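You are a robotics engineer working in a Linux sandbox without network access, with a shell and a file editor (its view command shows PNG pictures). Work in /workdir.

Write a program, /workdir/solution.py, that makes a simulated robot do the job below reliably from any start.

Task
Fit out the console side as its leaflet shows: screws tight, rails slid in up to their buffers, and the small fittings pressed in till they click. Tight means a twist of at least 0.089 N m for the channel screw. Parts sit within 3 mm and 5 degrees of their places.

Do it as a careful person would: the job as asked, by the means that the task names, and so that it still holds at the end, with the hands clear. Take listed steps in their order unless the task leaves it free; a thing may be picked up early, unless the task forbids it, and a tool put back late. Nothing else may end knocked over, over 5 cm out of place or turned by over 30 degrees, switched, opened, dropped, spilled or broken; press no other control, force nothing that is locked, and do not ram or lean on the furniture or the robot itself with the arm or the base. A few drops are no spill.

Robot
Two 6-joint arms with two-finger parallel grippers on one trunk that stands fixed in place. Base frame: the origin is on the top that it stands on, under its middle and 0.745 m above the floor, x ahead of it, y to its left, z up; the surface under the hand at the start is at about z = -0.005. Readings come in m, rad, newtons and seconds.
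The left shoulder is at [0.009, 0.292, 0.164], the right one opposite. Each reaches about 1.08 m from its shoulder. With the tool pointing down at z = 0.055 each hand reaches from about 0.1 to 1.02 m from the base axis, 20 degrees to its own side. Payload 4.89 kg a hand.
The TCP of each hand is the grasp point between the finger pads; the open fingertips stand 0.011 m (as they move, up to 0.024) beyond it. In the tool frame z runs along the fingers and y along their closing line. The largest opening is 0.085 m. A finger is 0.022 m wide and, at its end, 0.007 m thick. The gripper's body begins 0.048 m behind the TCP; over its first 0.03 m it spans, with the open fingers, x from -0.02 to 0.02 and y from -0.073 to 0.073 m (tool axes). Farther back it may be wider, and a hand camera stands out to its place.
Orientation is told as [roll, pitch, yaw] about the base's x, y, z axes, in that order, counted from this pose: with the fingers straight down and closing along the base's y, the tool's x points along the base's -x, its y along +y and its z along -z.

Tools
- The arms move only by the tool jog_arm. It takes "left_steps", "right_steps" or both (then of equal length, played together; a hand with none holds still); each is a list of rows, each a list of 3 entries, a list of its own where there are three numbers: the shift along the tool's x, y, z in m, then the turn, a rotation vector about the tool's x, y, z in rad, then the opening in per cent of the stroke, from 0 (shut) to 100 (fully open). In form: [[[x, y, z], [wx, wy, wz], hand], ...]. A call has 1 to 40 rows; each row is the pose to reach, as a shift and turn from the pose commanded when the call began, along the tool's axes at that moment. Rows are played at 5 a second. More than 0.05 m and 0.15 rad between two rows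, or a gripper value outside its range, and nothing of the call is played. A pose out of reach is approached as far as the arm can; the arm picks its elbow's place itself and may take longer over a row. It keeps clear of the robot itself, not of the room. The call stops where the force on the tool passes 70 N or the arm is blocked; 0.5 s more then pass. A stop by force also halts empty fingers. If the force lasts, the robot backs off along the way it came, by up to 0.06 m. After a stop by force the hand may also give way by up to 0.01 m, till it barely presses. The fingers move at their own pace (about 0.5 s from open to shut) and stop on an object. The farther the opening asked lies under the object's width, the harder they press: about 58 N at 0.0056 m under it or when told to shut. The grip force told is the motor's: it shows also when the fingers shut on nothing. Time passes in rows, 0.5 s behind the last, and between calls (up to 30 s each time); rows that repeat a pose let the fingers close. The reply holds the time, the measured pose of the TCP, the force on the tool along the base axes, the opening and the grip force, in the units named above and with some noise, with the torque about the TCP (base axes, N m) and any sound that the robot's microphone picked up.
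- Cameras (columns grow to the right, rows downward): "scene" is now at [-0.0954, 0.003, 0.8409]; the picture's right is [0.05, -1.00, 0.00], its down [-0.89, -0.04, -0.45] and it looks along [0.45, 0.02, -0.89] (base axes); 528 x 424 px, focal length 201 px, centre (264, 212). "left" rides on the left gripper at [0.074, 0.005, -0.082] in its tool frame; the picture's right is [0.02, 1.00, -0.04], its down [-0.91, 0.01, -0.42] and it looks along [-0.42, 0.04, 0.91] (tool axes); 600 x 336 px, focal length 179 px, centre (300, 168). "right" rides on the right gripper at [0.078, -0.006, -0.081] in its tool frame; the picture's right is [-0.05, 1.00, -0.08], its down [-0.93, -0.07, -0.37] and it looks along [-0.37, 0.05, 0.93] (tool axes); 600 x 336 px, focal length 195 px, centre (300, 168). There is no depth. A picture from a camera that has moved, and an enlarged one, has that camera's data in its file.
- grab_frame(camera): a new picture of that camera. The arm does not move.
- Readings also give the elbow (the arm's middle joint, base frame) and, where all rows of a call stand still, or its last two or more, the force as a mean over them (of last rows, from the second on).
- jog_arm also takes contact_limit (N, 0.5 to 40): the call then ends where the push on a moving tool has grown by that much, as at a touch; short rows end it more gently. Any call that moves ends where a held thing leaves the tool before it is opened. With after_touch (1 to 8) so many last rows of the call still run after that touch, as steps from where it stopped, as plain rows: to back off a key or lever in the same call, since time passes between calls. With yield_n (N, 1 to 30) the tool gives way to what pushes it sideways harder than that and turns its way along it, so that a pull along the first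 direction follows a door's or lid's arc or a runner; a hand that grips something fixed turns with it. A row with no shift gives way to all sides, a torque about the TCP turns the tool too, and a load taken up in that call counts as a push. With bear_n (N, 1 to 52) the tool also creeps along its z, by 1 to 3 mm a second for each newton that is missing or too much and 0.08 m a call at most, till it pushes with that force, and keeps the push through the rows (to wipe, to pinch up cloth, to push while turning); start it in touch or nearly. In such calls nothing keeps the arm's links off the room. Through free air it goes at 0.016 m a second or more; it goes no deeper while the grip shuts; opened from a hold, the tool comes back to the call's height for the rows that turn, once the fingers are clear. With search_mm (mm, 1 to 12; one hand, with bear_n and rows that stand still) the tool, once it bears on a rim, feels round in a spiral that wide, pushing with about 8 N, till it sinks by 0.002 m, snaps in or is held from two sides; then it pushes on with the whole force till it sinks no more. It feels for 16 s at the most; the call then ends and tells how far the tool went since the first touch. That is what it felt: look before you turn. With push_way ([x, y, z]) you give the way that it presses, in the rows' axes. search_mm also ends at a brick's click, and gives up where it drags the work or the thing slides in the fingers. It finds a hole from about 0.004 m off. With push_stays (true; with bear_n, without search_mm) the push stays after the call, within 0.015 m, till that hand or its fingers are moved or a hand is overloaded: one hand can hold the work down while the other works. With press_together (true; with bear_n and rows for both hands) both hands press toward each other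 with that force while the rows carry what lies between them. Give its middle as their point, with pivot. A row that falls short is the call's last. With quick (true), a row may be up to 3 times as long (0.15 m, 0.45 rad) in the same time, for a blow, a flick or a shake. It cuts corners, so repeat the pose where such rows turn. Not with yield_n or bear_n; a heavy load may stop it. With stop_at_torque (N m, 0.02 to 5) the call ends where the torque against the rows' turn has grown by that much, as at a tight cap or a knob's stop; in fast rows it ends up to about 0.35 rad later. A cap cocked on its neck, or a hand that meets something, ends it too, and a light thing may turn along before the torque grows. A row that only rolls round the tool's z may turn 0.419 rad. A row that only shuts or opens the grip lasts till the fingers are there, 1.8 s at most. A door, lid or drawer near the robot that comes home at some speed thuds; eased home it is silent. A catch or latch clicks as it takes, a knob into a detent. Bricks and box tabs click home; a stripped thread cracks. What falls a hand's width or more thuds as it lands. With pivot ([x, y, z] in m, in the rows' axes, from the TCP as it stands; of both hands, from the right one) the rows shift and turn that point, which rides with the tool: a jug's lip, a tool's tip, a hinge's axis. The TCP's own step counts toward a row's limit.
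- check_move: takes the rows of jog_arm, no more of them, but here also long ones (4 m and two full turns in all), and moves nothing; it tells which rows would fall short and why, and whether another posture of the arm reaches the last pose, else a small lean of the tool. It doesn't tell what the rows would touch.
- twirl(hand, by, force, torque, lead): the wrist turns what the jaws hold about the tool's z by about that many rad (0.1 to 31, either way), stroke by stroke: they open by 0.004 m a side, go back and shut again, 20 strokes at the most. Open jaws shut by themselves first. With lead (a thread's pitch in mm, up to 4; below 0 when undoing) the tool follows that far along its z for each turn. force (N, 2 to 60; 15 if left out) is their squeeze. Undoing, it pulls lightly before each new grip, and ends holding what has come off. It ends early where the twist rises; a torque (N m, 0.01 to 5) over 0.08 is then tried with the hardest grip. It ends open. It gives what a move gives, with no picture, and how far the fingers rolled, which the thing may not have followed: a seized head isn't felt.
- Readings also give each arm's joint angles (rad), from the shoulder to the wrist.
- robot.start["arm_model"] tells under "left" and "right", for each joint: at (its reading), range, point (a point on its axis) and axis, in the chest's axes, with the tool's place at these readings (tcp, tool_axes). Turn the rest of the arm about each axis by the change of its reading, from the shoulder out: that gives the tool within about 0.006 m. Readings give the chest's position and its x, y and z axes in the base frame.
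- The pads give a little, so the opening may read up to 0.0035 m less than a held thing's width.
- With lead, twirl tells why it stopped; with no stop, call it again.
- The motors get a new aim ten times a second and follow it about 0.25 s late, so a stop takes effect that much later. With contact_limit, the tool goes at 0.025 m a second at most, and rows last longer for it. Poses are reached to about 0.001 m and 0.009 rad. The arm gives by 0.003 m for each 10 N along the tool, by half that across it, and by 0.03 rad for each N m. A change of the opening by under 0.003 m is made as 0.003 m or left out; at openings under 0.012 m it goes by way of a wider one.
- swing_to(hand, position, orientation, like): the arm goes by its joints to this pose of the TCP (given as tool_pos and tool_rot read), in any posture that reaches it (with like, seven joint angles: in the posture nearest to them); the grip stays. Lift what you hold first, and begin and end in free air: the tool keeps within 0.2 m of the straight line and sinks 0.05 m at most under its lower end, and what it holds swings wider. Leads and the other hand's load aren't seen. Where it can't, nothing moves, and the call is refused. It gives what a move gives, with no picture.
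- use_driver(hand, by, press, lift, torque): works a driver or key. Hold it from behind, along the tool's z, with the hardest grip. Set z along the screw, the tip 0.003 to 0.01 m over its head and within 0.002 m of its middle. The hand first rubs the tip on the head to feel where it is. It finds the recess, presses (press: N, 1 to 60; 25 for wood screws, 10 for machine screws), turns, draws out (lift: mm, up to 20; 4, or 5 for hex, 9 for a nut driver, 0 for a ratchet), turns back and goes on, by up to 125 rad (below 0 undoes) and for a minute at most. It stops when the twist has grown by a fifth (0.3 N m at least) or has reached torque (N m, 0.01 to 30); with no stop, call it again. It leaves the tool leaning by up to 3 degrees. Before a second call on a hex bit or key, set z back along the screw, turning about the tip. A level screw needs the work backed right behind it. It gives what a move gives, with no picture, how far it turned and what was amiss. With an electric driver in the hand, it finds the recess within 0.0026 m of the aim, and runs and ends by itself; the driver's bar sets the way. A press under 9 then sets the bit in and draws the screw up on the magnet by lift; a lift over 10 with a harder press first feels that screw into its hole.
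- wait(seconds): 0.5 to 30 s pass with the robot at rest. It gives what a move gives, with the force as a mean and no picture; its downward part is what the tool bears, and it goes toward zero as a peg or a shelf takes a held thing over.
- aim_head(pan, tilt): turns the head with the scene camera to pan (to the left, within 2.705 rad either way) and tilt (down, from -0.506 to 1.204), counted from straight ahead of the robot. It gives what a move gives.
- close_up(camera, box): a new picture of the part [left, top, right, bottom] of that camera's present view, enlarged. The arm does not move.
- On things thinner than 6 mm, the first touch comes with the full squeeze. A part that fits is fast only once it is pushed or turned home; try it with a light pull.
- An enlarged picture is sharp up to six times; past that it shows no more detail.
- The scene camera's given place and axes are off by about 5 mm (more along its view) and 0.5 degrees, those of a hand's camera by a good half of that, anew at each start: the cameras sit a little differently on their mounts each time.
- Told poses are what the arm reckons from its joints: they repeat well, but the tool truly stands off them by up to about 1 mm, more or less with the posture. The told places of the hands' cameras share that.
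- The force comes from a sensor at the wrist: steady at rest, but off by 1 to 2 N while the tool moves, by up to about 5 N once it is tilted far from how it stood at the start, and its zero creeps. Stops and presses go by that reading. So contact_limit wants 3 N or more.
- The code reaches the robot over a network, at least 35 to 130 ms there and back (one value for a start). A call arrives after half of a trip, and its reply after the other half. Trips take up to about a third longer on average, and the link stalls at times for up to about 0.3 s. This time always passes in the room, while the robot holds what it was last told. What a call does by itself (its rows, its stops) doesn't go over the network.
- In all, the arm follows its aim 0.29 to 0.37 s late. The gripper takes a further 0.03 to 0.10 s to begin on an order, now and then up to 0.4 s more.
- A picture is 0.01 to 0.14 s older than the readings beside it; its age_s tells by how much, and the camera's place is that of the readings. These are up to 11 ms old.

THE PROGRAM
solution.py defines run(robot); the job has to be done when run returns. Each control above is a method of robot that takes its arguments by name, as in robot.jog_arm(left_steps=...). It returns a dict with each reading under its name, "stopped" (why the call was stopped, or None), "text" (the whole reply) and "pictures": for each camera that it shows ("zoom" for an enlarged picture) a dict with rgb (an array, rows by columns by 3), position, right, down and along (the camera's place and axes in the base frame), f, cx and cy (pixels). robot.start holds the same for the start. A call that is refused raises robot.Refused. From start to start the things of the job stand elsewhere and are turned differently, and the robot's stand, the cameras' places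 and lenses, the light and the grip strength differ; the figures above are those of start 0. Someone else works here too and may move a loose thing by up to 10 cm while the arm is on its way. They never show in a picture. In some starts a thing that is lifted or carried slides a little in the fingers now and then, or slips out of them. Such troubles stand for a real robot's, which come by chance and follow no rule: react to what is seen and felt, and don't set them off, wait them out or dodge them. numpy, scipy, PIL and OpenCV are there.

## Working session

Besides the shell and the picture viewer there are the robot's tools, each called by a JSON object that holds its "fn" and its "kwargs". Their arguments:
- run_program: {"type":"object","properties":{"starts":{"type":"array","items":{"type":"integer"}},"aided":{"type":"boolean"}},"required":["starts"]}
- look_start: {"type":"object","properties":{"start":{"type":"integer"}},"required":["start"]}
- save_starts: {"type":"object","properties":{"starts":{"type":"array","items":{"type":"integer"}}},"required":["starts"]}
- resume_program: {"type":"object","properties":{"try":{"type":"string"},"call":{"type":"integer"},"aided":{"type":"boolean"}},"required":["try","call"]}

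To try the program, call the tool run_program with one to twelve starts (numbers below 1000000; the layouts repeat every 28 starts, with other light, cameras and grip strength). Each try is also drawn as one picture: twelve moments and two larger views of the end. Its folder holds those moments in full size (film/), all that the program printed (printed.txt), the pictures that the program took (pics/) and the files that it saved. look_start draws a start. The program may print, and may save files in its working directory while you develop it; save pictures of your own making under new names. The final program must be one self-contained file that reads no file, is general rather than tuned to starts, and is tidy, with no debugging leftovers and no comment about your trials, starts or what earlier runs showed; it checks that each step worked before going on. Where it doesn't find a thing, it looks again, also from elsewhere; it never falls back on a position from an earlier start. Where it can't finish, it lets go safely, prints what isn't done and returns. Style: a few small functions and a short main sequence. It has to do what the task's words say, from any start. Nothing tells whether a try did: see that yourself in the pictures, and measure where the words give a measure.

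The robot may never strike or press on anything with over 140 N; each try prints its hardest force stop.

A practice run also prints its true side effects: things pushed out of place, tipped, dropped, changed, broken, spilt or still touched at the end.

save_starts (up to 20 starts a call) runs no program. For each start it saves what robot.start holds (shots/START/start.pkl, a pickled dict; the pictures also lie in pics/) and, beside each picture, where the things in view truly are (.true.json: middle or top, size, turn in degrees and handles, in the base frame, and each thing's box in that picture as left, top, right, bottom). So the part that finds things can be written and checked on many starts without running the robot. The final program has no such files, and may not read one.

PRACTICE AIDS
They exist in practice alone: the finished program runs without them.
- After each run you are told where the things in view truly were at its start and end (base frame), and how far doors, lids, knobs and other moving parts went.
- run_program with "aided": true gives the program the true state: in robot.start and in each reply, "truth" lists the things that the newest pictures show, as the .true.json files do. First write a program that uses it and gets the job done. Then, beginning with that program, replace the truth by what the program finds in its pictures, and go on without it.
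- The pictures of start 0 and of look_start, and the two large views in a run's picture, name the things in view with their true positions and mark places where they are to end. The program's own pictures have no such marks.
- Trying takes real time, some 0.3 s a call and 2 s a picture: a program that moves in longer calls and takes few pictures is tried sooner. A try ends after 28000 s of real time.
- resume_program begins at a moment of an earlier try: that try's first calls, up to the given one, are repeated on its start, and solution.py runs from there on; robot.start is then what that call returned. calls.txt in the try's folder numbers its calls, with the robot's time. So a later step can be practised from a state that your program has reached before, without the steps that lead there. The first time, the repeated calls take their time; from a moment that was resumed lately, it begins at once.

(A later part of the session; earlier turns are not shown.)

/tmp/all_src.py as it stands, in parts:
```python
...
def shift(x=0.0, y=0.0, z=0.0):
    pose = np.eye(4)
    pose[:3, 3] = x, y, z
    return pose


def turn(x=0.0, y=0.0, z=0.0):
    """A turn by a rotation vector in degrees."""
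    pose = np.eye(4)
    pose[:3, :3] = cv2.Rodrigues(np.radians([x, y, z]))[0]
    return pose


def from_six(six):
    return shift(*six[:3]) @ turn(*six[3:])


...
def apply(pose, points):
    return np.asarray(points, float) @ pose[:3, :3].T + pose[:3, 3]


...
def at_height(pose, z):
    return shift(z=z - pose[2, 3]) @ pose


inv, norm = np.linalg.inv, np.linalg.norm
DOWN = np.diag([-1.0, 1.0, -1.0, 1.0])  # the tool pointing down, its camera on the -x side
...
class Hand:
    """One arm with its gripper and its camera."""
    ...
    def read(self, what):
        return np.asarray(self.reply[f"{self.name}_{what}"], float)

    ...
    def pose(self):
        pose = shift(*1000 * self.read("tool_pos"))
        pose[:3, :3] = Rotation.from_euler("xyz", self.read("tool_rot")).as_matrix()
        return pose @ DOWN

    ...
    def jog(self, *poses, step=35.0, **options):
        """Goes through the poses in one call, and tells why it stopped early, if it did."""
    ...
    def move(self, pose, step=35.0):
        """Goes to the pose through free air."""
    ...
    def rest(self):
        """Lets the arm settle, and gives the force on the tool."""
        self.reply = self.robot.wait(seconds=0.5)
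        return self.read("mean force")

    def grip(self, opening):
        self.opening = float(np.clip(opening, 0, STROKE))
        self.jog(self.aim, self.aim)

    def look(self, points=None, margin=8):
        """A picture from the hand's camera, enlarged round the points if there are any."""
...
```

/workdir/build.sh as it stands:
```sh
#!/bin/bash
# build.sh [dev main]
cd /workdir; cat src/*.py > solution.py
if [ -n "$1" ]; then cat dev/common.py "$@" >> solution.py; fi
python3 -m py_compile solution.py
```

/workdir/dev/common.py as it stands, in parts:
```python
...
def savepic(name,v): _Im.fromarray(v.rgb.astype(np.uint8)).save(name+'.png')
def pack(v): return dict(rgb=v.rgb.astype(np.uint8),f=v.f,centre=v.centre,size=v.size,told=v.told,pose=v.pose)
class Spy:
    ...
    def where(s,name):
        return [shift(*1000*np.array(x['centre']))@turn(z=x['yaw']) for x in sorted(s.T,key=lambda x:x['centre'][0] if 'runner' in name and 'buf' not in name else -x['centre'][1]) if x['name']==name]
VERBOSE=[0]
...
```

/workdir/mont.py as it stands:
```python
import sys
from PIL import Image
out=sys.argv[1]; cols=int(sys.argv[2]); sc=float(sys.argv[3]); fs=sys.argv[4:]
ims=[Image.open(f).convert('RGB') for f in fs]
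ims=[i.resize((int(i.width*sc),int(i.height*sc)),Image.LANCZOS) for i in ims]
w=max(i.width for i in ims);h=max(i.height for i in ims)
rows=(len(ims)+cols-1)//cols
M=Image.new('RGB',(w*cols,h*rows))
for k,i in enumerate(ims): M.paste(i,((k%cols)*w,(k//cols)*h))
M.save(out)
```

```bash
cd /workdir
cat > dev/m_parts.py <<'EOF'
def run(robot):
    robot=Spy(robot); L,R=Hand(robot,'left'),Hand(robot,'right'); D={}
    L.correction=from_six([-0.2,.55,.6,-.04,-.18,-.16]); R.correction=from_six([-1.48,.9,-3,.13,.15,-.3])
    bench=36.4-42; VERBOSE[0]=1
    R.move(shift(330,-250,300)@DOWN)
    def shot(n,h,pts):
        v=h.look(pts); savepic(n,v); D[n]=dict(v=pack(v),L=L.pose,R=R.pose,w=R.width); _pk.dump(D,open('D.pkl','wb'))
    L.move(shift(380,80,270)@DOWN)
    L.move(shift(330,60,200)@turn(z=-90)@turn(y=-65)@DOWN); L.rest()
    c=(L.pose@L.mount@L.correction)[:3,3]
    shot('drv1',L,[(456,-266,50),(456,-266,230)]); shot('drv2',R,[(456,-266,50),(456,-266,230),(486,-266,230)])
    for name,k,w,zt,yaw in (('runner buffer',1,16,29,90),('release catch',0,12,18,0),('panel clip',0,16,22,90),('fluted dowel',0,8,22,90)):
        P=at_height(robot.where(name)[k],bench+16)
        G=P@shift(z=zt-16+24)@turn(z=yaw)@DOWN
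        R.move(at_height(G,160));R.grip(w+14); R.move(shift(z=25)@G); print(R.jog(G,contact_limit=6)); R.grip(0); print(R.width,R.read('finger_force'))
        G=R.pose; H=inv(G)@P; D[name]=H
        R.move(shift(z=4)@G);print(R.rest());R.move(shift(z=130)@G); R.rest(); n=name.split()[1]; shot(n+'_own',R,apply(R.pose@H,[(-20,-20,-8),(20,20,20)]))
        for tag,y in(('a',0),('b',-90)):
            T=shift(c[0],c[1]-190,c[2]+45)@turn(z=y)@DOWN
            R.move(T);R.rest();L.rest(); shot(n+'_'+tag,L,apply(R.pose@H,[(0,0,3)]))
        R.move(shift(z=130)@G); R.move(shift(z=18)@G); R.jog(G,contact_limit=8); R.grip(w+12); R.move(shift(z=110)@G)
EOF
./build.sh dev/m_parts.py
```

```text
(no output)
```

{"fn": "run_program", "kwargs": {"starts": [0], "aided": true}}

```text
start 0: the program crashed; ended at 113 s after 76 calls; force stops 1, the hardest at 70 N; side effects: none; picture: runs/014_start0/film.png
truly, at the start (base frame, m): runner channel middle [0.22, 0.39, 0.007], turned -83.0 degrees; runner rail middle [0.395, 0.377, 0.017], turned -75.0 degrees; runner channel middle [0.287, 0.389, 0.007], turned -85.0 degrees; runner rail middle [0.462, 0.373, 0.017], turned -77.0 degrees; runner buffer middle [0.293, -0.17, 0.021], turned -91.0 degrees; release catch middle [0.336, -0.221, 0.016], turned -91.0 degrees; panel clip middle [0.291, -0.28, 0.016], turned -1.0 degrees; runner buffer middle [0.292, -0.21, 0.021], turned -90.0 degrees; release catch middle [0.334, -0.311, 0.016], turned -91.0 degrees; panel clip middle [0.289, -0.345, 0.016], turned -1.0 degrees; channel screw middle [0.245, -0.189, 0.013], turned -91.0 degrees; channel screw middle [0.244, -0.239, 0.013], turned -91.0 degrees; channel screw middle [0.242, -0.289, 0.013],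 turned -91.0 degrees; channel screw middle [0.241, -0.339, 0.013], turned -91.0 degrees; fluted dowel middle [0.202, -0.163, 0.014], turned -91.0 degrees; fluted dowel middle [0.201, -0.203, 0.014], turned -91.0 degrees
truly, at the end (base frame, m): runner channel middle [0.22, 0.39, 0.007], turned -83.0 degrees; runner rail middle [0.395, 0.377, 0.017], turned -75.0 degrees; runner channel middle [0.287, 0.389, 0.007], turned -85.0 degrees; runner rail middle [0.462, 0.373, 0.017], turned -77.0 degrees; runner buffer middle [0.293, -0.17, 0.021], turned -91.0 degrees; release catch middle [0.336, -0.221, 0.016], turned -91.0 degrees; panel clip middle [0.291, -0.281, 0.016], turned -1.0 degrees; runner buffer middle [0.292, -0.21, 0.021], turned -90.0 degrees; release catch middle [0.334, -0.311, 0.016], turned -91.0 degrees; panel clip middle [0.289, -0.345, 0.016], turned -1.0 degrees; channel screw middle [0.245, -0.189, 0.013], turned -91.0 degrees; channel screw middle [0.244, -0.239, 0.013], turned -91.0 degrees; channel screw middle [0.242, -0.289, 0.013], turned -91.0 degrees; channel screw middle [0.241, -0.339, 0.013], turned -91.0 degrees; fluted dowel middle [0.202, -0.163, 0.014], turned -91.0 degrees; fluted dowel middle [0.201, -0.203, 0.014], turned -91.0 degrees
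None
15.8 58.0
[ 0.13 -0.28  0.17]
None
11.9 57.8
[ 0.41 -0.43 -0.29]
None
 #57 r [ 291.4 -280.8   40.9  -91. ] e [ 0.8 -0.4 -0.5 -0.1 -0.   0. ] F [-0.1 -0.3  1. ] w 15.8  stopped in row 1 (right hand): the force on the tool passed its limit at 70 N (the readings are from after the stop); the commanded pose is now the measured one
15.8 58.0
[ 0.16 -0.07 -0.15]
 #76 r [ 232.3 -202.6  157.4 -151.9] e [-31.  -39.1   2.6   0.5  -0.1 -29.1] F [ 0.2  0.3 -0.1] w 27.7  the right forearm leant on something, up to 42 N | stopped in row 10 (right hand): the arm was blocked (forearm on something outside); the commanded pose is now the measured one
Traceback (most recent call last):
  File "solution.py", line 348, in run
    R.move(at_height(G,160));R.grip(w+14); R.move(shift(z=25)@G); print(R.jog(G,contact_limit=6)); R.grip(0); print(R.width,R.read('finger_force'))
    ~~~~~~^^^^^^^^^^^^^^^^^^
  File "solution.py", line 154, in move
    raise Trouble(f"the {self.name} arm was {self.reply['stopped']}")
<run_path>.Trouble: the right arm was stopped in row 10 (right hand): the arm was blocked (forearm on something outside); the commanded pose is now the measured one
```

```bash
cd /workdir/runs/014*; python3 ../../mont.py /tmp/m.png 3 0.85 buffer_* catch_* clip_* dowel_* drv*
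```

```text
Traceback (most recent call last):
  File "/workdir/runs/014_start0/../../mont.py", line 4, in <module>
    ims=[Image.open(f).convert('RGB') for f in fs]
         ~~~~~~~~~~^^^
FileNotFoundError: [Errno 2] No such file or directory: 'dowel_*'
```

View /tmp/m.png

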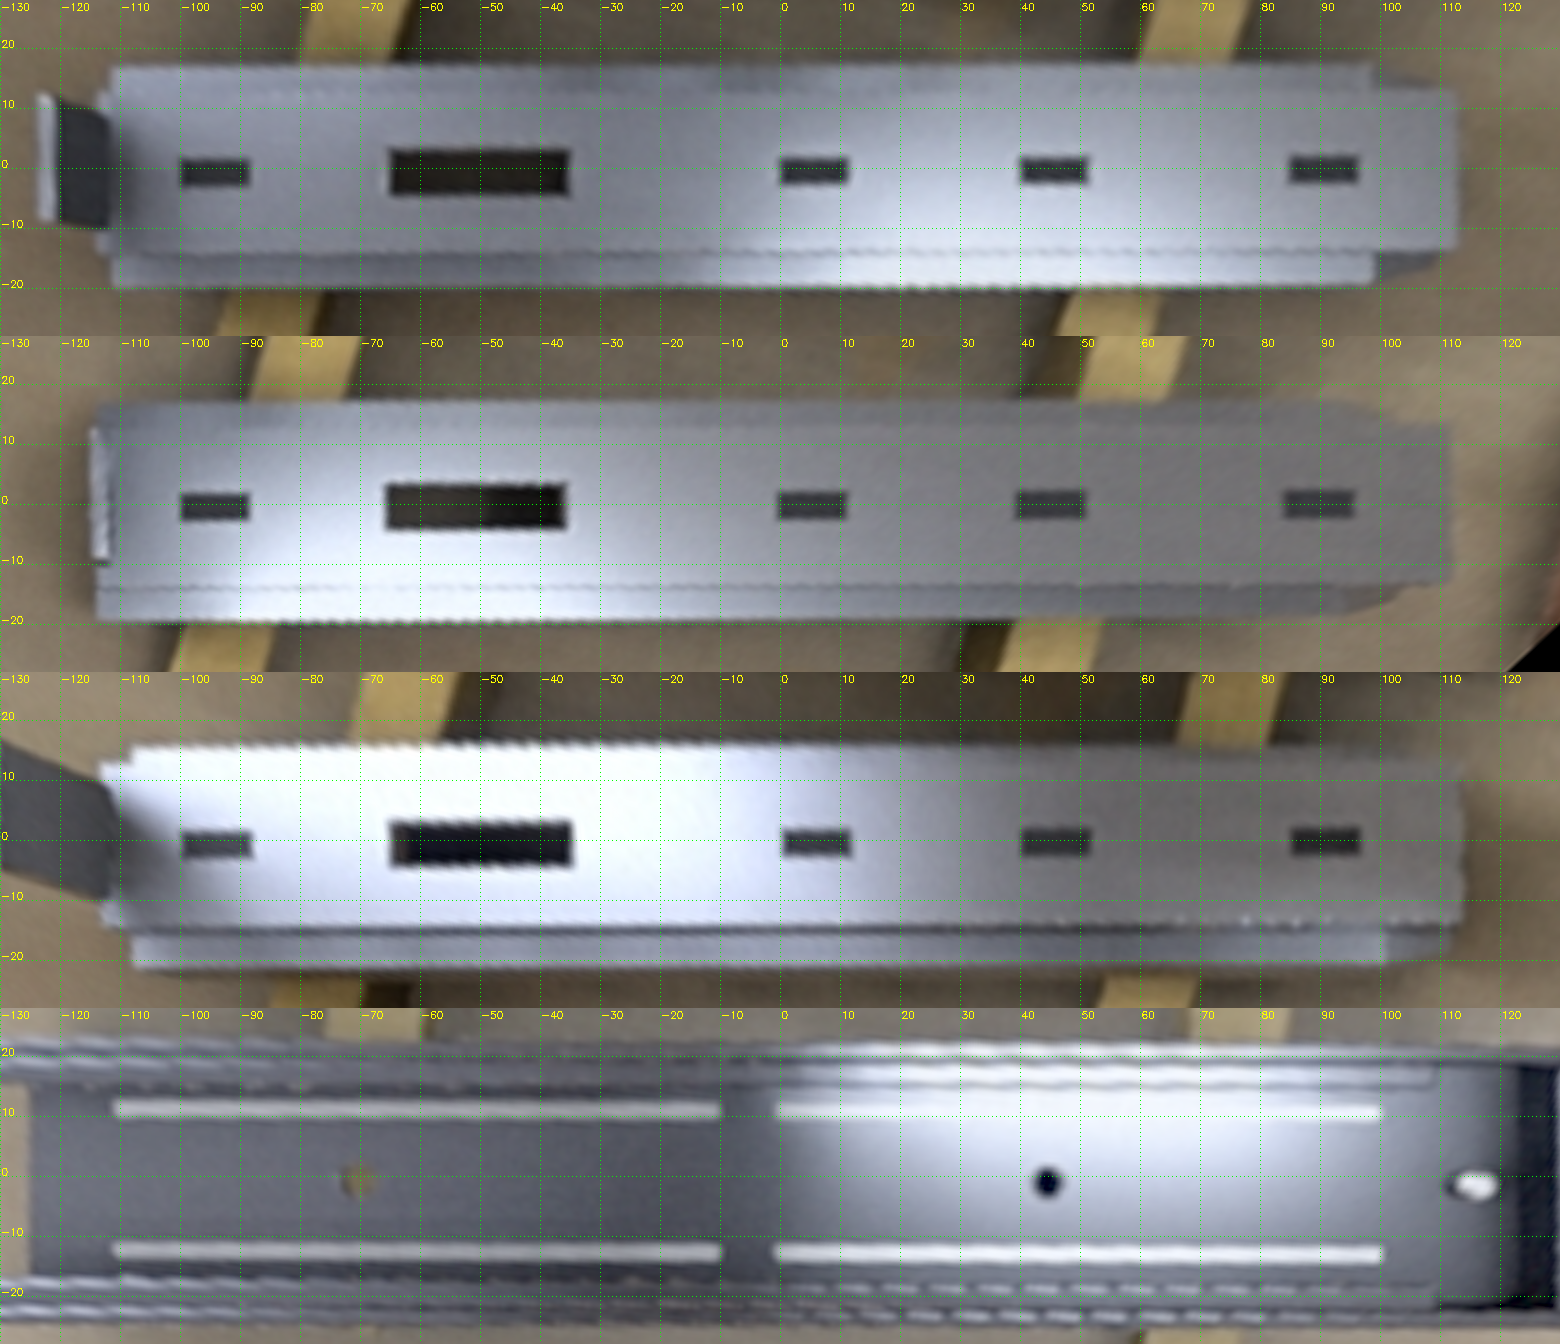

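```bash
cd /workdir && ls -R src dev | head -50 && ls runs
```

```text
dev:
ba0.py
base0.py
common.py
m_parts.py
m_reach.py
off.py

src:
a_base.py
b_panel.py
002_start0
003_start0
004_start0
004_start28
005_start0
006_start0
007_start0
008_start0
009_start0
010_start0
011_start0
012_start0
013_start0
014_start0
```

```bash
cd /workdir && cat src/a_base.py src/b_panel.py dev/common.py dev/off.py build.sh mont.py
```

```text
"""Fits out the console side: channels, screws, buffers, rails, catches, clips, dowels.

Poses are 4 x 4 matrices in the base frame. Lengths are in millimetres, save at the robot's interface.
"""
import itertools

import cv2
import numpy as np
from scipy.optimize import least_squares
from scipy.spatial.transform import Rotation


class Trouble(Exception):
    """A step did not work out."""


# ---------------------------------------------------------------- geometry

def shift(x=0.0, y=0.0, z=0.0):
    pose = np.eye(4)
    pose[:3, 3] = x, y, z
    return pose


def turn(x=0.0, y=0.0, z=0.0):
    """A turn by a rotation vector in degrees."""
    pose = np.eye(4)
    pose[:3, :3] = cv2.Rodrigues(np.radians([x, y, z]))[0]
    return pose


def from_six(six):
    return shift(*six[:3]) @ turn(*six[3:])


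def to_six(pose):
    return np.r_[pose[:3, 3], Rotation.from_matrix(pose[:3, :3]).as_rotvec(degrees=True)]


def apply(pose, points):
    return np.asarray(points, float) @ pose[:3, :3].T + pose[:3, 3]


def gap(a, b):
    """Distance and angle between two poses."""
    six = to_six(inv(a) @ b)
    return norm(six[:3]), norm(six[3:])


def heading(pose):
    return np.degrees(np.arctan2(pose[1, 0], pose[0, 0]))


def at_height(pose, z):
    return shift(z=z - pose[2, 3]) @ pose


inv, norm = np.linalg.inv, np.linalg.norm
DOWN = np.diag([-1.0, 1.0, -1.0, 1.0])  # the tool pointing down, its camera on the -x side


# ---------------------------------------------------------------- pictures

class View:
    """A picture with the pose of its camera."""

    def __init__(self, picture, correction=np.eye(4)):
        self.rgb = np.asarray(picture["rgb"], np.float32)
        self.f = picture["f"]
        self.centre = np.array([picture["cx"], picture["cy"]]) - 0.5
        self.size = np.array(self.rgb.shape[1::-1])
        axes = np.column_stack([picture[k] for k in ("right", "down", "along")])
        self.told = shift(*1000 * np.asarray(picture["position"]))
        self.told[:3, :3] = Rotation.from_matrix(axes).as_matrix()
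        self.pose = self.told @ correction

    def project(self, points):
        local = apply(inv(self.pose), points)
        return self.centre + self.f * local[..., :2] / np.maximum(local[..., 2:], 1.0)

    def on_level(self, pixels, z):
        """Where the rays through the pixels meet the level z."""
        flat = (np.asarray(pixels) - self.centre) / self.f
        rays = flat @ self.pose[:3, :2].T + self.pose[:3, 2]
        return self.pose[:3, 3] + rays * (z - self.pose[2, 3]) / np.minimum(rays[..., 2:], -1e-3)

    def shows(self, pixels, margin=2):
        return np.all((pixels >= margin) & (pixels <= self.size - 1 - margin), axis=-1)

    def box_round(self, points, margin):
        """The box to enlarge so that it shows the points, six times at the most."""
        pixels = np.clip(self.project(points).reshape(-1, 2), 0, self.size)
        low, high = pixels.min(0) - margin, pixels.max(0) + margin
        half = self.size * np.clip(((high - low) / self.size).max(), 1 / 6, 1) / 2
        middle = np.clip((low + high) / 2, half, self.size - half)
        return [int(round(v)) for v in (*(middle - half), *(middle + half))]


# ---------------------------------------------------------------- hands

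STROKE = 85.0


class Hand:
    """One arm with its gripper and its camera."""

    def __init__(self, robot, name):
        self.robot, self.name = robot, name
        self.reply = robot.start
        self.aim = self.pose
        self.opening = STROKE
        self.wide = View(robot.start["pictures"][name])
        self.mount = inv(self.pose) @ self.wide.told
        self.correction = np.eye(4)

    def read(self, what):
        return np.asarray(self.reply[f"{self.name}_{what}"], float)

    @property
    def pose(self):
        pose = shift(*1000 * self.read("tool_pos"))
        pose[:3, :3] = Rotation.from_euler("xyz", self.read("tool_rot")).as_matrix()
        return pose @ DOWN

    @property
    def width(self):
        return 1000 * float(self.read("gripper_width"))

    def rows(self, poses, step, spin=8.0):
        """Rows that lead from the commanded pose through the poses, `step` mm apart at the most."""
        rows, last = [], self.aim
        for pose in poses:
            six = to_six(inv(last) @ pose)
            count = int(max(norm(six[:3]) / step, norm(six[3:]) / spin)) + 1
            for k in range(1, count + 1):
                row = to_six(inv(self.aim) @ last @ from_six(six * k / count))
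                rows.append([(row[:3] / 1000).tolist(), np.radians(row[3:]).tolist(), 100 * self.opening / STROKE])
            last = pose
        return rows

    def jog(self, *poses, step=35.0, **options):
        """Goes through the poses in one call, and tells why it stopped early, if it did."""
        self.reply = self.robot.jog_arm(**{f"{self.name}_steps": self.rows(poses, step)}, **options)
        if self.reply["stopped"] or "bear_n" in options or "yield_n" in options:
            self.aim = self.pose
        else:
            self.aim = poses[-1]
        return self.reply["stopped"]

    def move(self, pose, step=35.0):
        """Goes to the pose through free air."""
        for _ in range(3):
            if self.jog(pose, step=step):
                raise Trouble(f"the {self.name} arm was {self.reply['stopped']}")
            distance, angle = gap(pose, self.pose)
            if distance < 1.3 and angle < 0.8:
                self.aim = pose @ from_six(0.3 * to_six(inv(pose) @ self.pose))
                return
            self.aim = self.pose
            if norm(self.read("contact_force")) > 14:
                break
        raise Trouble(f"the {self.name} arm does not get to its aim")

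    def rest(self):
        """Lets the arm settle, and gives the force on the tool."""
        self.reply = self.robot.wait(seconds=0.5)
        return self.read("mean force")

    def grip(self, opening):
        self.opening = float(np.clip(opening, 0, STROKE))
        self.jog(self.aim, self.aim)

    def look(self, points=None, margin=8):
        """A picture from the hand's camera, enlarged round the points if there are any."""
        self.wide.pose = self.pose @ self.mount @ self.correction
        box = None if points is None else self.wide.box_round(points, margin)
        if box is None or box[2] - box[0] > 0.9 * self.wide.size[0]:
            picture = self.robot.grab_frame(camera=self.name)["pictures"][self.name]
        else:
            picture = self.robot.close_up(camera=self.name, box=box)["pictures"]["zoom"]
        return View(picture, self.correction)


# ---------------------------------------------------------------- the panel
# Its frame lies in the middle of its top face, with x toward the edge that takes the clips.

LANES = (-45.0, 45.0)
DOWEL_HOLES = [(x, y) for y in (107.0, -107.0) for x in (-110.0, 0.0, 110.0)]
PEG_X, SCREW_X, CLIP_X = (-131.0, 64.0), (-91.0, 24.0), 131.0
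HOLES = np.array([(x, y, 0.0) for x, y in DOWEL_HOLES]
                 + [(x, y, 0.0) for y in LANES for x in PEG_X + SCREW_X]
                 + [(CLIP_X, y + side, 0.0) for y in LANES for side in (-10, 10)])
PANEL_TOP = 42.0  # over the bench


def dark_spots(view):
    """The middles of the dark spots that have bright ground all round them."""
    grey = view.rgb.mean(2)
    ground = cv2.morphologyEx(cv2.GaussianBlur(grey, (0, 0), 1.0), cv2.MORPH_CLOSE, np.ones((31, 31)))
    dark = (grey < 0.75 * ground) & (ground > 0.7 * np.percentile(grey, 98))
    _, labels, boxes, _ = cv2.connectedComponentsWithStats(dark.astype(np.uint8))
    spots = []
    for label, (x, y, w, h, area) in enumerate(boxes):
        if area < max(3, 0.4 * w * h) or not view.shows(np.array([[x, y], [x + w, y + h]]), 6).all():
            continue
        window = np.s_[y - 6:y + h + 6, x - 6:x + w + 6]
        away = cv2.distanceTransform((labels[window] != label).astype(np.uint8), cv2.DIST_L2, 3)
        ring = grey[window][(away > 2.5) & (away < 5)]
        weight = np.clip(1.86 - 2 * grey[window] / np.median(ring), 0, 1) * (away < 2.5)
        if np.percentile(ring, 2) > 0.8 * np.median(ring) and weight.sum() > 1:
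            rows, columns = np.mgrid[window]
            spots.append([np.average(columns, weights=weight), np.average(rows, weights=weight)])
    return np.reshape(spots, (-1, 2))


def match_pattern(pattern, points, tolerance, stretch):
    """Lays a flat pattern over the points. Gives the indices of the pairs that meet, in both."""
    model, seen = pattern[:, 0] + 1j * pattern[:, 1], points[:, 0] + 1j * points[:, 1]
    first, second = np.nonzero(~np.eye(len(seen), dtype=bool))
    best, pairs = 0.0, (np.zeros(0, int), np.zeros(0, int))
    for a, b in itertools.combinations(model, 2):
        factor = (seen[second] - seen[first]) / (b - a)
        fits = abs(abs(factor) - 1) < stretch
        if abs(b - a) < 60 or not fits.any():
            continue
        laid = seen[first[fits], None] + factor[fits, None] * (model - a)
        misses = abs(laid[:, :, None] - seen)
        scores = np.clip(1 - (misses.min(2) / tolerance) ** 2, 0, 1).sum(1)
        if scores.max() > best:
            best, miss = scores.max(), misses[scores.argmax()]
            met = np.flatnonzero(miss.min(1) < tolerance)
            pairs = met, miss.argmin(1)[met]
    return pairs


def lay_flat(pattern, points):
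    """The level pose that brings the pattern's points nearest to the given ones."""
    a, b = (pattern - pattern.mean(0)) @ [1, 1j, 0], (points - points.mean(0)) @ [1, 1j, 0]
    return shift(*points.mean(0)) @ turn(z=np.angle(np.vdot(a, b), deg=True)) @ shift(*-pattern.mean(0))


def panel_holes(view, z):
    """The panel's holes that the view shows, in the panel's frame, and their pixels."""
    spots = dark_spots(view)[:80]
    holes, seen = match_pattern(HOLES, view.on_level(spots, z), 3.0, 0.1)
    return HOLES[holes], spots[seen]


def find_panel(robot):
    """The panel's rough pose, from the head camera."""
    z = PANEL_TOP - 5
    for pan in (None, 0.0, 0.5, -0.5):
        if pan is not None:
            robot.aim_head(pan=pan, tilt=1.1)
        wide = View(robot.grab_frame(camera="scene")["pictures"]["scene"])
        places = np.array([(x, y, z) for x in range(200, 520, 20) for y in range(-300, 320, 20)], float)
        square = np.array([(x, y, 0) for x in range(-100, 101, 25) for y in range(-125, 126, 25)])
        pixels = wide.project(places[:, None] + square).astype(np.float32)
        whiteness = cv2.remap(wide.rgb.min(2), pixels, None, cv2.INTER_LINEAR).mean(1)
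        box = wide.box_round(places[whiteness.argmax()] + 1.4 * square, 2)
        view = View(robot.close_up(camera="scene", box=box)["pictures"]["zoom"])
        holes, pixels = panel_holes(view, z)
        if len(holes) >= 11:
            return lay_flat(holes, view.on_level(pixels, z))
    raise Trouble("the console side is not to be seen")


def calibrate(hand, panel):
    """Views the panel's holes from several sides, corrects the hand's camera, and gives the panel's pose."""
    sightings, mounts = [], []
    for x, y, z, roll, pitch, yaw in ((60, 0, 150, 0, 0, 0), (0, -30, 90, 0, 0, 80), (10, 0, 85, 22, 0, 30),
                                      (0, 0, 85, 0, -20, 0), (30, 0, 90, 0, 20, 0), (10, 0, 85, -22, 0, -30),
                                      (0, 30, 90, 0, 0, -80), (20, 0, 60, 0, 0, 0)):
        hand.move(shift(*panel[:3, 3] + (x, y, z)) @ turn(roll, pitch) @ turn(z=yaw) @ DOWN)
        hand.rest()
        view = hand.look()
        holes, pixels = panel_holes(view, panel[2, 3])
        mounts.append(to_six(inv(hand.mount) @ inv(hand.pose) @ view.told))
        if len(holes) >= 6 and gap(lay_flat(holes, view.on_level(pixels, panel[2, 3])), panel)[1] < 5:
            sightings.append((view, holes, pixels))
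    if len(sightings) < 5:
        raise Trouble(f"the {hand.name} camera does not make out the panel's holes")

    def misses(x):
        errors = [x[:3] / 30, x[3:6] / 3]
        for view, holes, pixels in sightings:
            view.pose = view.told @ from_six(x[:6])
            errors.append((view.project(apply(panel @ shift(*x[6:9]) @ turn(z=x[9]), holes)) - pixels).ravel())
        return np.concatenate(errors)

    x = least_squares(misses, least_squares(misses, np.zeros(10), loss="soft_l1").x, loss="cauchy", f_scale=0.4).x
    hand.correction = from_six(x[:6])
    hand.mount = hand.mount @ from_six(np.mean(mounts, axis=0))
    return panel @ shift(*x[6:9]) @ turn(z=x[9])


# ---- dev helpers
import pickle as _pk
from PIL import Image as _Im
np.set_printoptions(precision=2,suppress=True,linewidth=200)
TRUTH={}
def things(r):
    t=r.get('truth')
    return [] if t is None else (t['things'] if isinstance(t,dict) else t)
def extra(r):
    return ' | '.join(l for l in r['text'].split('\n') if not l.startswith(('time:','left_','right_','chest','head pan','left joints','right joints','stops so far')))
def six(p): return np.r_[p[:3,3],Rotation.from_matrix(p[:3,:3]).as_euler('xyz',degrees=True)]
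def savepic(name,v): _Im.fromarray(v.rgb.astype(np.uint8)).save(name+'.png')
def pack(v): return dict(rgb=v.rgb.astype(np.uint8),f=v.f,centre=v.centre,size=v.size,told=v.told,pose=v.pose)
class Spy:
    def __init__(s,robot): s._r=robot; s.start=robot.start; s.Refused=robot.Refused; s.T=list(things(robot.start)); s.n=0; s.now=[]
    def __getattr__(s,k):
        f=getattr(s._r,k)
        def g(**kw):
            s.n+=1
            r=f(**kw)
            if r.get('pictures'):
                s.now=things(r)
                for x in s.now:
                    s.T=[y for y in s.T if not (y['name']==x['name'] and norm(np.array(y['centre'])-x['centre'])<.006)]+[x]
            return r
        return g
    def where(s,name):
        return [shift(*1000*np.array(x['centre']))@turn(z=x['yaw']) for x in sorted(s.T,key=lambda x:x['centre'][0] if 'runner' in name and 'buf' not in name else -x['centre'][1]) if x['name']==name]
VERBOSE=[0]
_jog=Hand.jog
def _vjog(s,*poses,**kw):
    r=_jog(s,*poses,**kw)
    e=to_six(inv(poses[-1])@s.pose); x=extra(s.reply)
    if VERBOSE[0]>1 or (VERBOSE[0] and (x or norm(e[:3])>1.3 or norm(e[3:])>.8 or len(kw)>1)):
        print(' #%d'%s.robot.n,s.name[0],six(s.pose)[[0,1,2,5]].round(1),'e',e.round(1),'F',s.read('contact_force'),'w',round(s.width,1),{k:v for k,v in kw.items() if k!='step'} or '',x.replace('the force on the tool changed by as much as was asked; the commanded pose now lies on the row\'s line, as far along as the tool got','touch')[:330])
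    return r
Hand.jog=_vjog
import glob,json,pickle,sys,time
_src=''.join(open(f).read() for f in sorted(glob.glob('/workdir/src/*.py')))
open('/tmp/all_src.py','w').write(_src)
exec(compile(_src,'/tmp/all_src.py','exec'))
from PIL import Image
np.set_printoptions(precision=2,suppress=True,linewidth=200)
def six(p): return np.r_[p[:3,3],Rotation.from_matrix(p[:3,:3]).as_euler('xyz',degrees=True)]
def loadpic(f,corr=np.eye(4)):
    p=json.load(open(f[:-4]+'.json'));p['rgb']=np.array(Image.open(f).convert('RGB'));return View(p,corr)
def unpack(d):
    v=View.__new__(View);v.__dict__.update(d);v.rgb=v.rgb.astype(np.float32);return v
def ortho(v,P,xr,yr,s,gamma=1,grid=10):
    xs=np.arange(xr[0],xr[1],1/s);ys=np.arange(yr[1],yr[0],-1/s)
    X,Y=np.meshgrid(xs,ys);px=v.project(apply(P,np.dstack([X,Y,0*X]))).astype(np.float32)
    im=cv2.remap(v.rgb,px,None,cv2.INTER_CUBIC);im=(255*(np.clip(im,0,255)/255)**gamma).astype(np.uint8)
    if grid:
        for x in range(int(np.ceil(xr[0]/grid))*grid,int(xr[1]),grid):
            c=int(round((x-xr[0])*s));im[::4,min(c,im.shape[1]-1)]=(0,255,0);cv2.putText(im,str(x),(c+1,10),0,.33,(255,255,0))
        for y in range(int(np.ceil(yr[0]/grid))*grid,int(yr[1]),grid):
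            r=min(int(round((yr[1]-y)*s)),im.shape[0]-1);im[r,::4]=(0,255,0);cv2.putText(im,str(y),(1,r-1),0,.33,(255,255,0))
    return im
def tile(ims,cols,out='/tmp/m.png'):
    h=max(i.shape[0] for i in ims);w=max(i.shape[1] for i in ims);M=np.zeros((h*((len(ims)+cols-1)//cols),w*cols,3),np.uint8)
    for k,i in enumerate(ims): M[k//cols*h:k//cols*h+i.shape[0],k%cols*w:k%cols*w+i.shape[1]]=i if i.ndim==3 else i[...,None]
    Image.fromarray(M).save(out)
#!/bin/bash
# build.sh [dev main]
cd /workdir; cat src/*.py > solution.py
if [ -n "$1" ]; then cat dev/common.py "$@" >> solution.py; fi
python3 -m py_compile solution.py
import sys
from PIL import Image
out=sys.argv[1]; cols=int(sys.argv[2]); sc=float(sys.argv[3]); fs=sys.argv[4:]
ims=[Image.open(f).convert('RGB') for f in fs]
ims=[i.resize((int(i.width*sc),int(i.height*sc)),Image.LANCZOS) for i in ims]
w=max(i.width for i in ims);h=max(i.height for i in ims)
rows=(len(ims)+cols-1)//cols
M=Image.new('RGB',(w*cols,h*rows))
for k,i in enumerate(ims): M.paste(i,((k%cols)*w,(k//cols)*h))
M.save(out)
```

```bash
cd /workdir && ls runs/014_start0 && cd runs/014_start0 && python3 ../../mont.py /tmp/m.png 3 0.9 buffer_own.png buffer_a.png buffer_b.png catch_own.png catch_a.png catch_b.png clip_own.png clip_a.png clip_b.png drv1.png drv2.png; cat ../../dev/m_parts.py
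```

```text
D.pkl
buffer_a.png
buffer_b.png
buffer_own.png
calls.txt
catch_a.png
catch_b.png
catch_own.png
clip_a.png
clip_b.png
clip_own.png
drv1.png
drv2.png
film
film.png
pics
printed.txt
solution.py
def run(robot):
    robot=Spy(robot); L,R=Hand(robot,'left'),Hand(robot,'right'); D={}
    L.correction=from_six([-0.2,.55,.6,-.04,-.18,-.16]); R.correction=from_six([-1.48,.9,-3,.13,.15,-.3])
    bench=36.4-42; VERBOSE[0]=1
    R.move(shift(330,-250,300)@DOWN)
    def shot(n,h,pts):
        v=h.look(pts); savepic(n,v); D[n]=dict(v=pack(v),L=L.pose,R=R.pose,w=R.width); _pk.dump(D,open('D.pkl','wb'))
    L.move(shift(380,80,270)@DOWN)
    L.move(shift(330,60,200)@turn(z=-90)@turn(y=-65)@DOWN); L.rest()
    c=(L.pose@L.mount@L.correction)[:3,3]
    shot('drv1',L,[(456,-266,50),(456,-266,230)]); shot('drv2',R,[(456,-266,50),(456,-266,230),(486,-266,230)])
    for name,k,w,zt,yaw in (('runner buffer',1,16,29,90),('release catch',0,12,18,0),('panel clip',0,16,22,90),('fluted dowel',0,8,22,90)):
        P=at_height(robot.where(name)[k],bench+16)
        G=P@shift(z=zt-16+24)@turn(z=yaw)@DOWN
        R.move(at_height(G,160));R.grip(w+14); R.move(shift(z=25)@G); print(R.jog(G,contact_limit=6)); R.grip(0); print(R.width,R.read('finger_force'))
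        G=R.pose; H=inv(G)@P; D[name]=H
        R.move(shift(z=4)@G);print(R.rest());R.move(shift(z=130)@G); R.rest(); n=name.split()[1]; shot(n+'_own',R,apply(R.pose@H,[(-20,-20,-8),(20,20,20)]))
        for tag,y in(('a',0),('b',-90)):
            T=shift(c[0],c[1]-190,c[2]+45)@turn(z=y)@DOWN
            R.move(T);R.rest();L.rest(); shot(n+'_'+tag,L,apply(R.pose@H,[(0,0,3)]))
        R.move(shift(z=130)@G); R.move(shift(z=18)@G); R.jog(G,contact_limit=8); R.grip(w+12); R.move(shift(z=110)@G)
```

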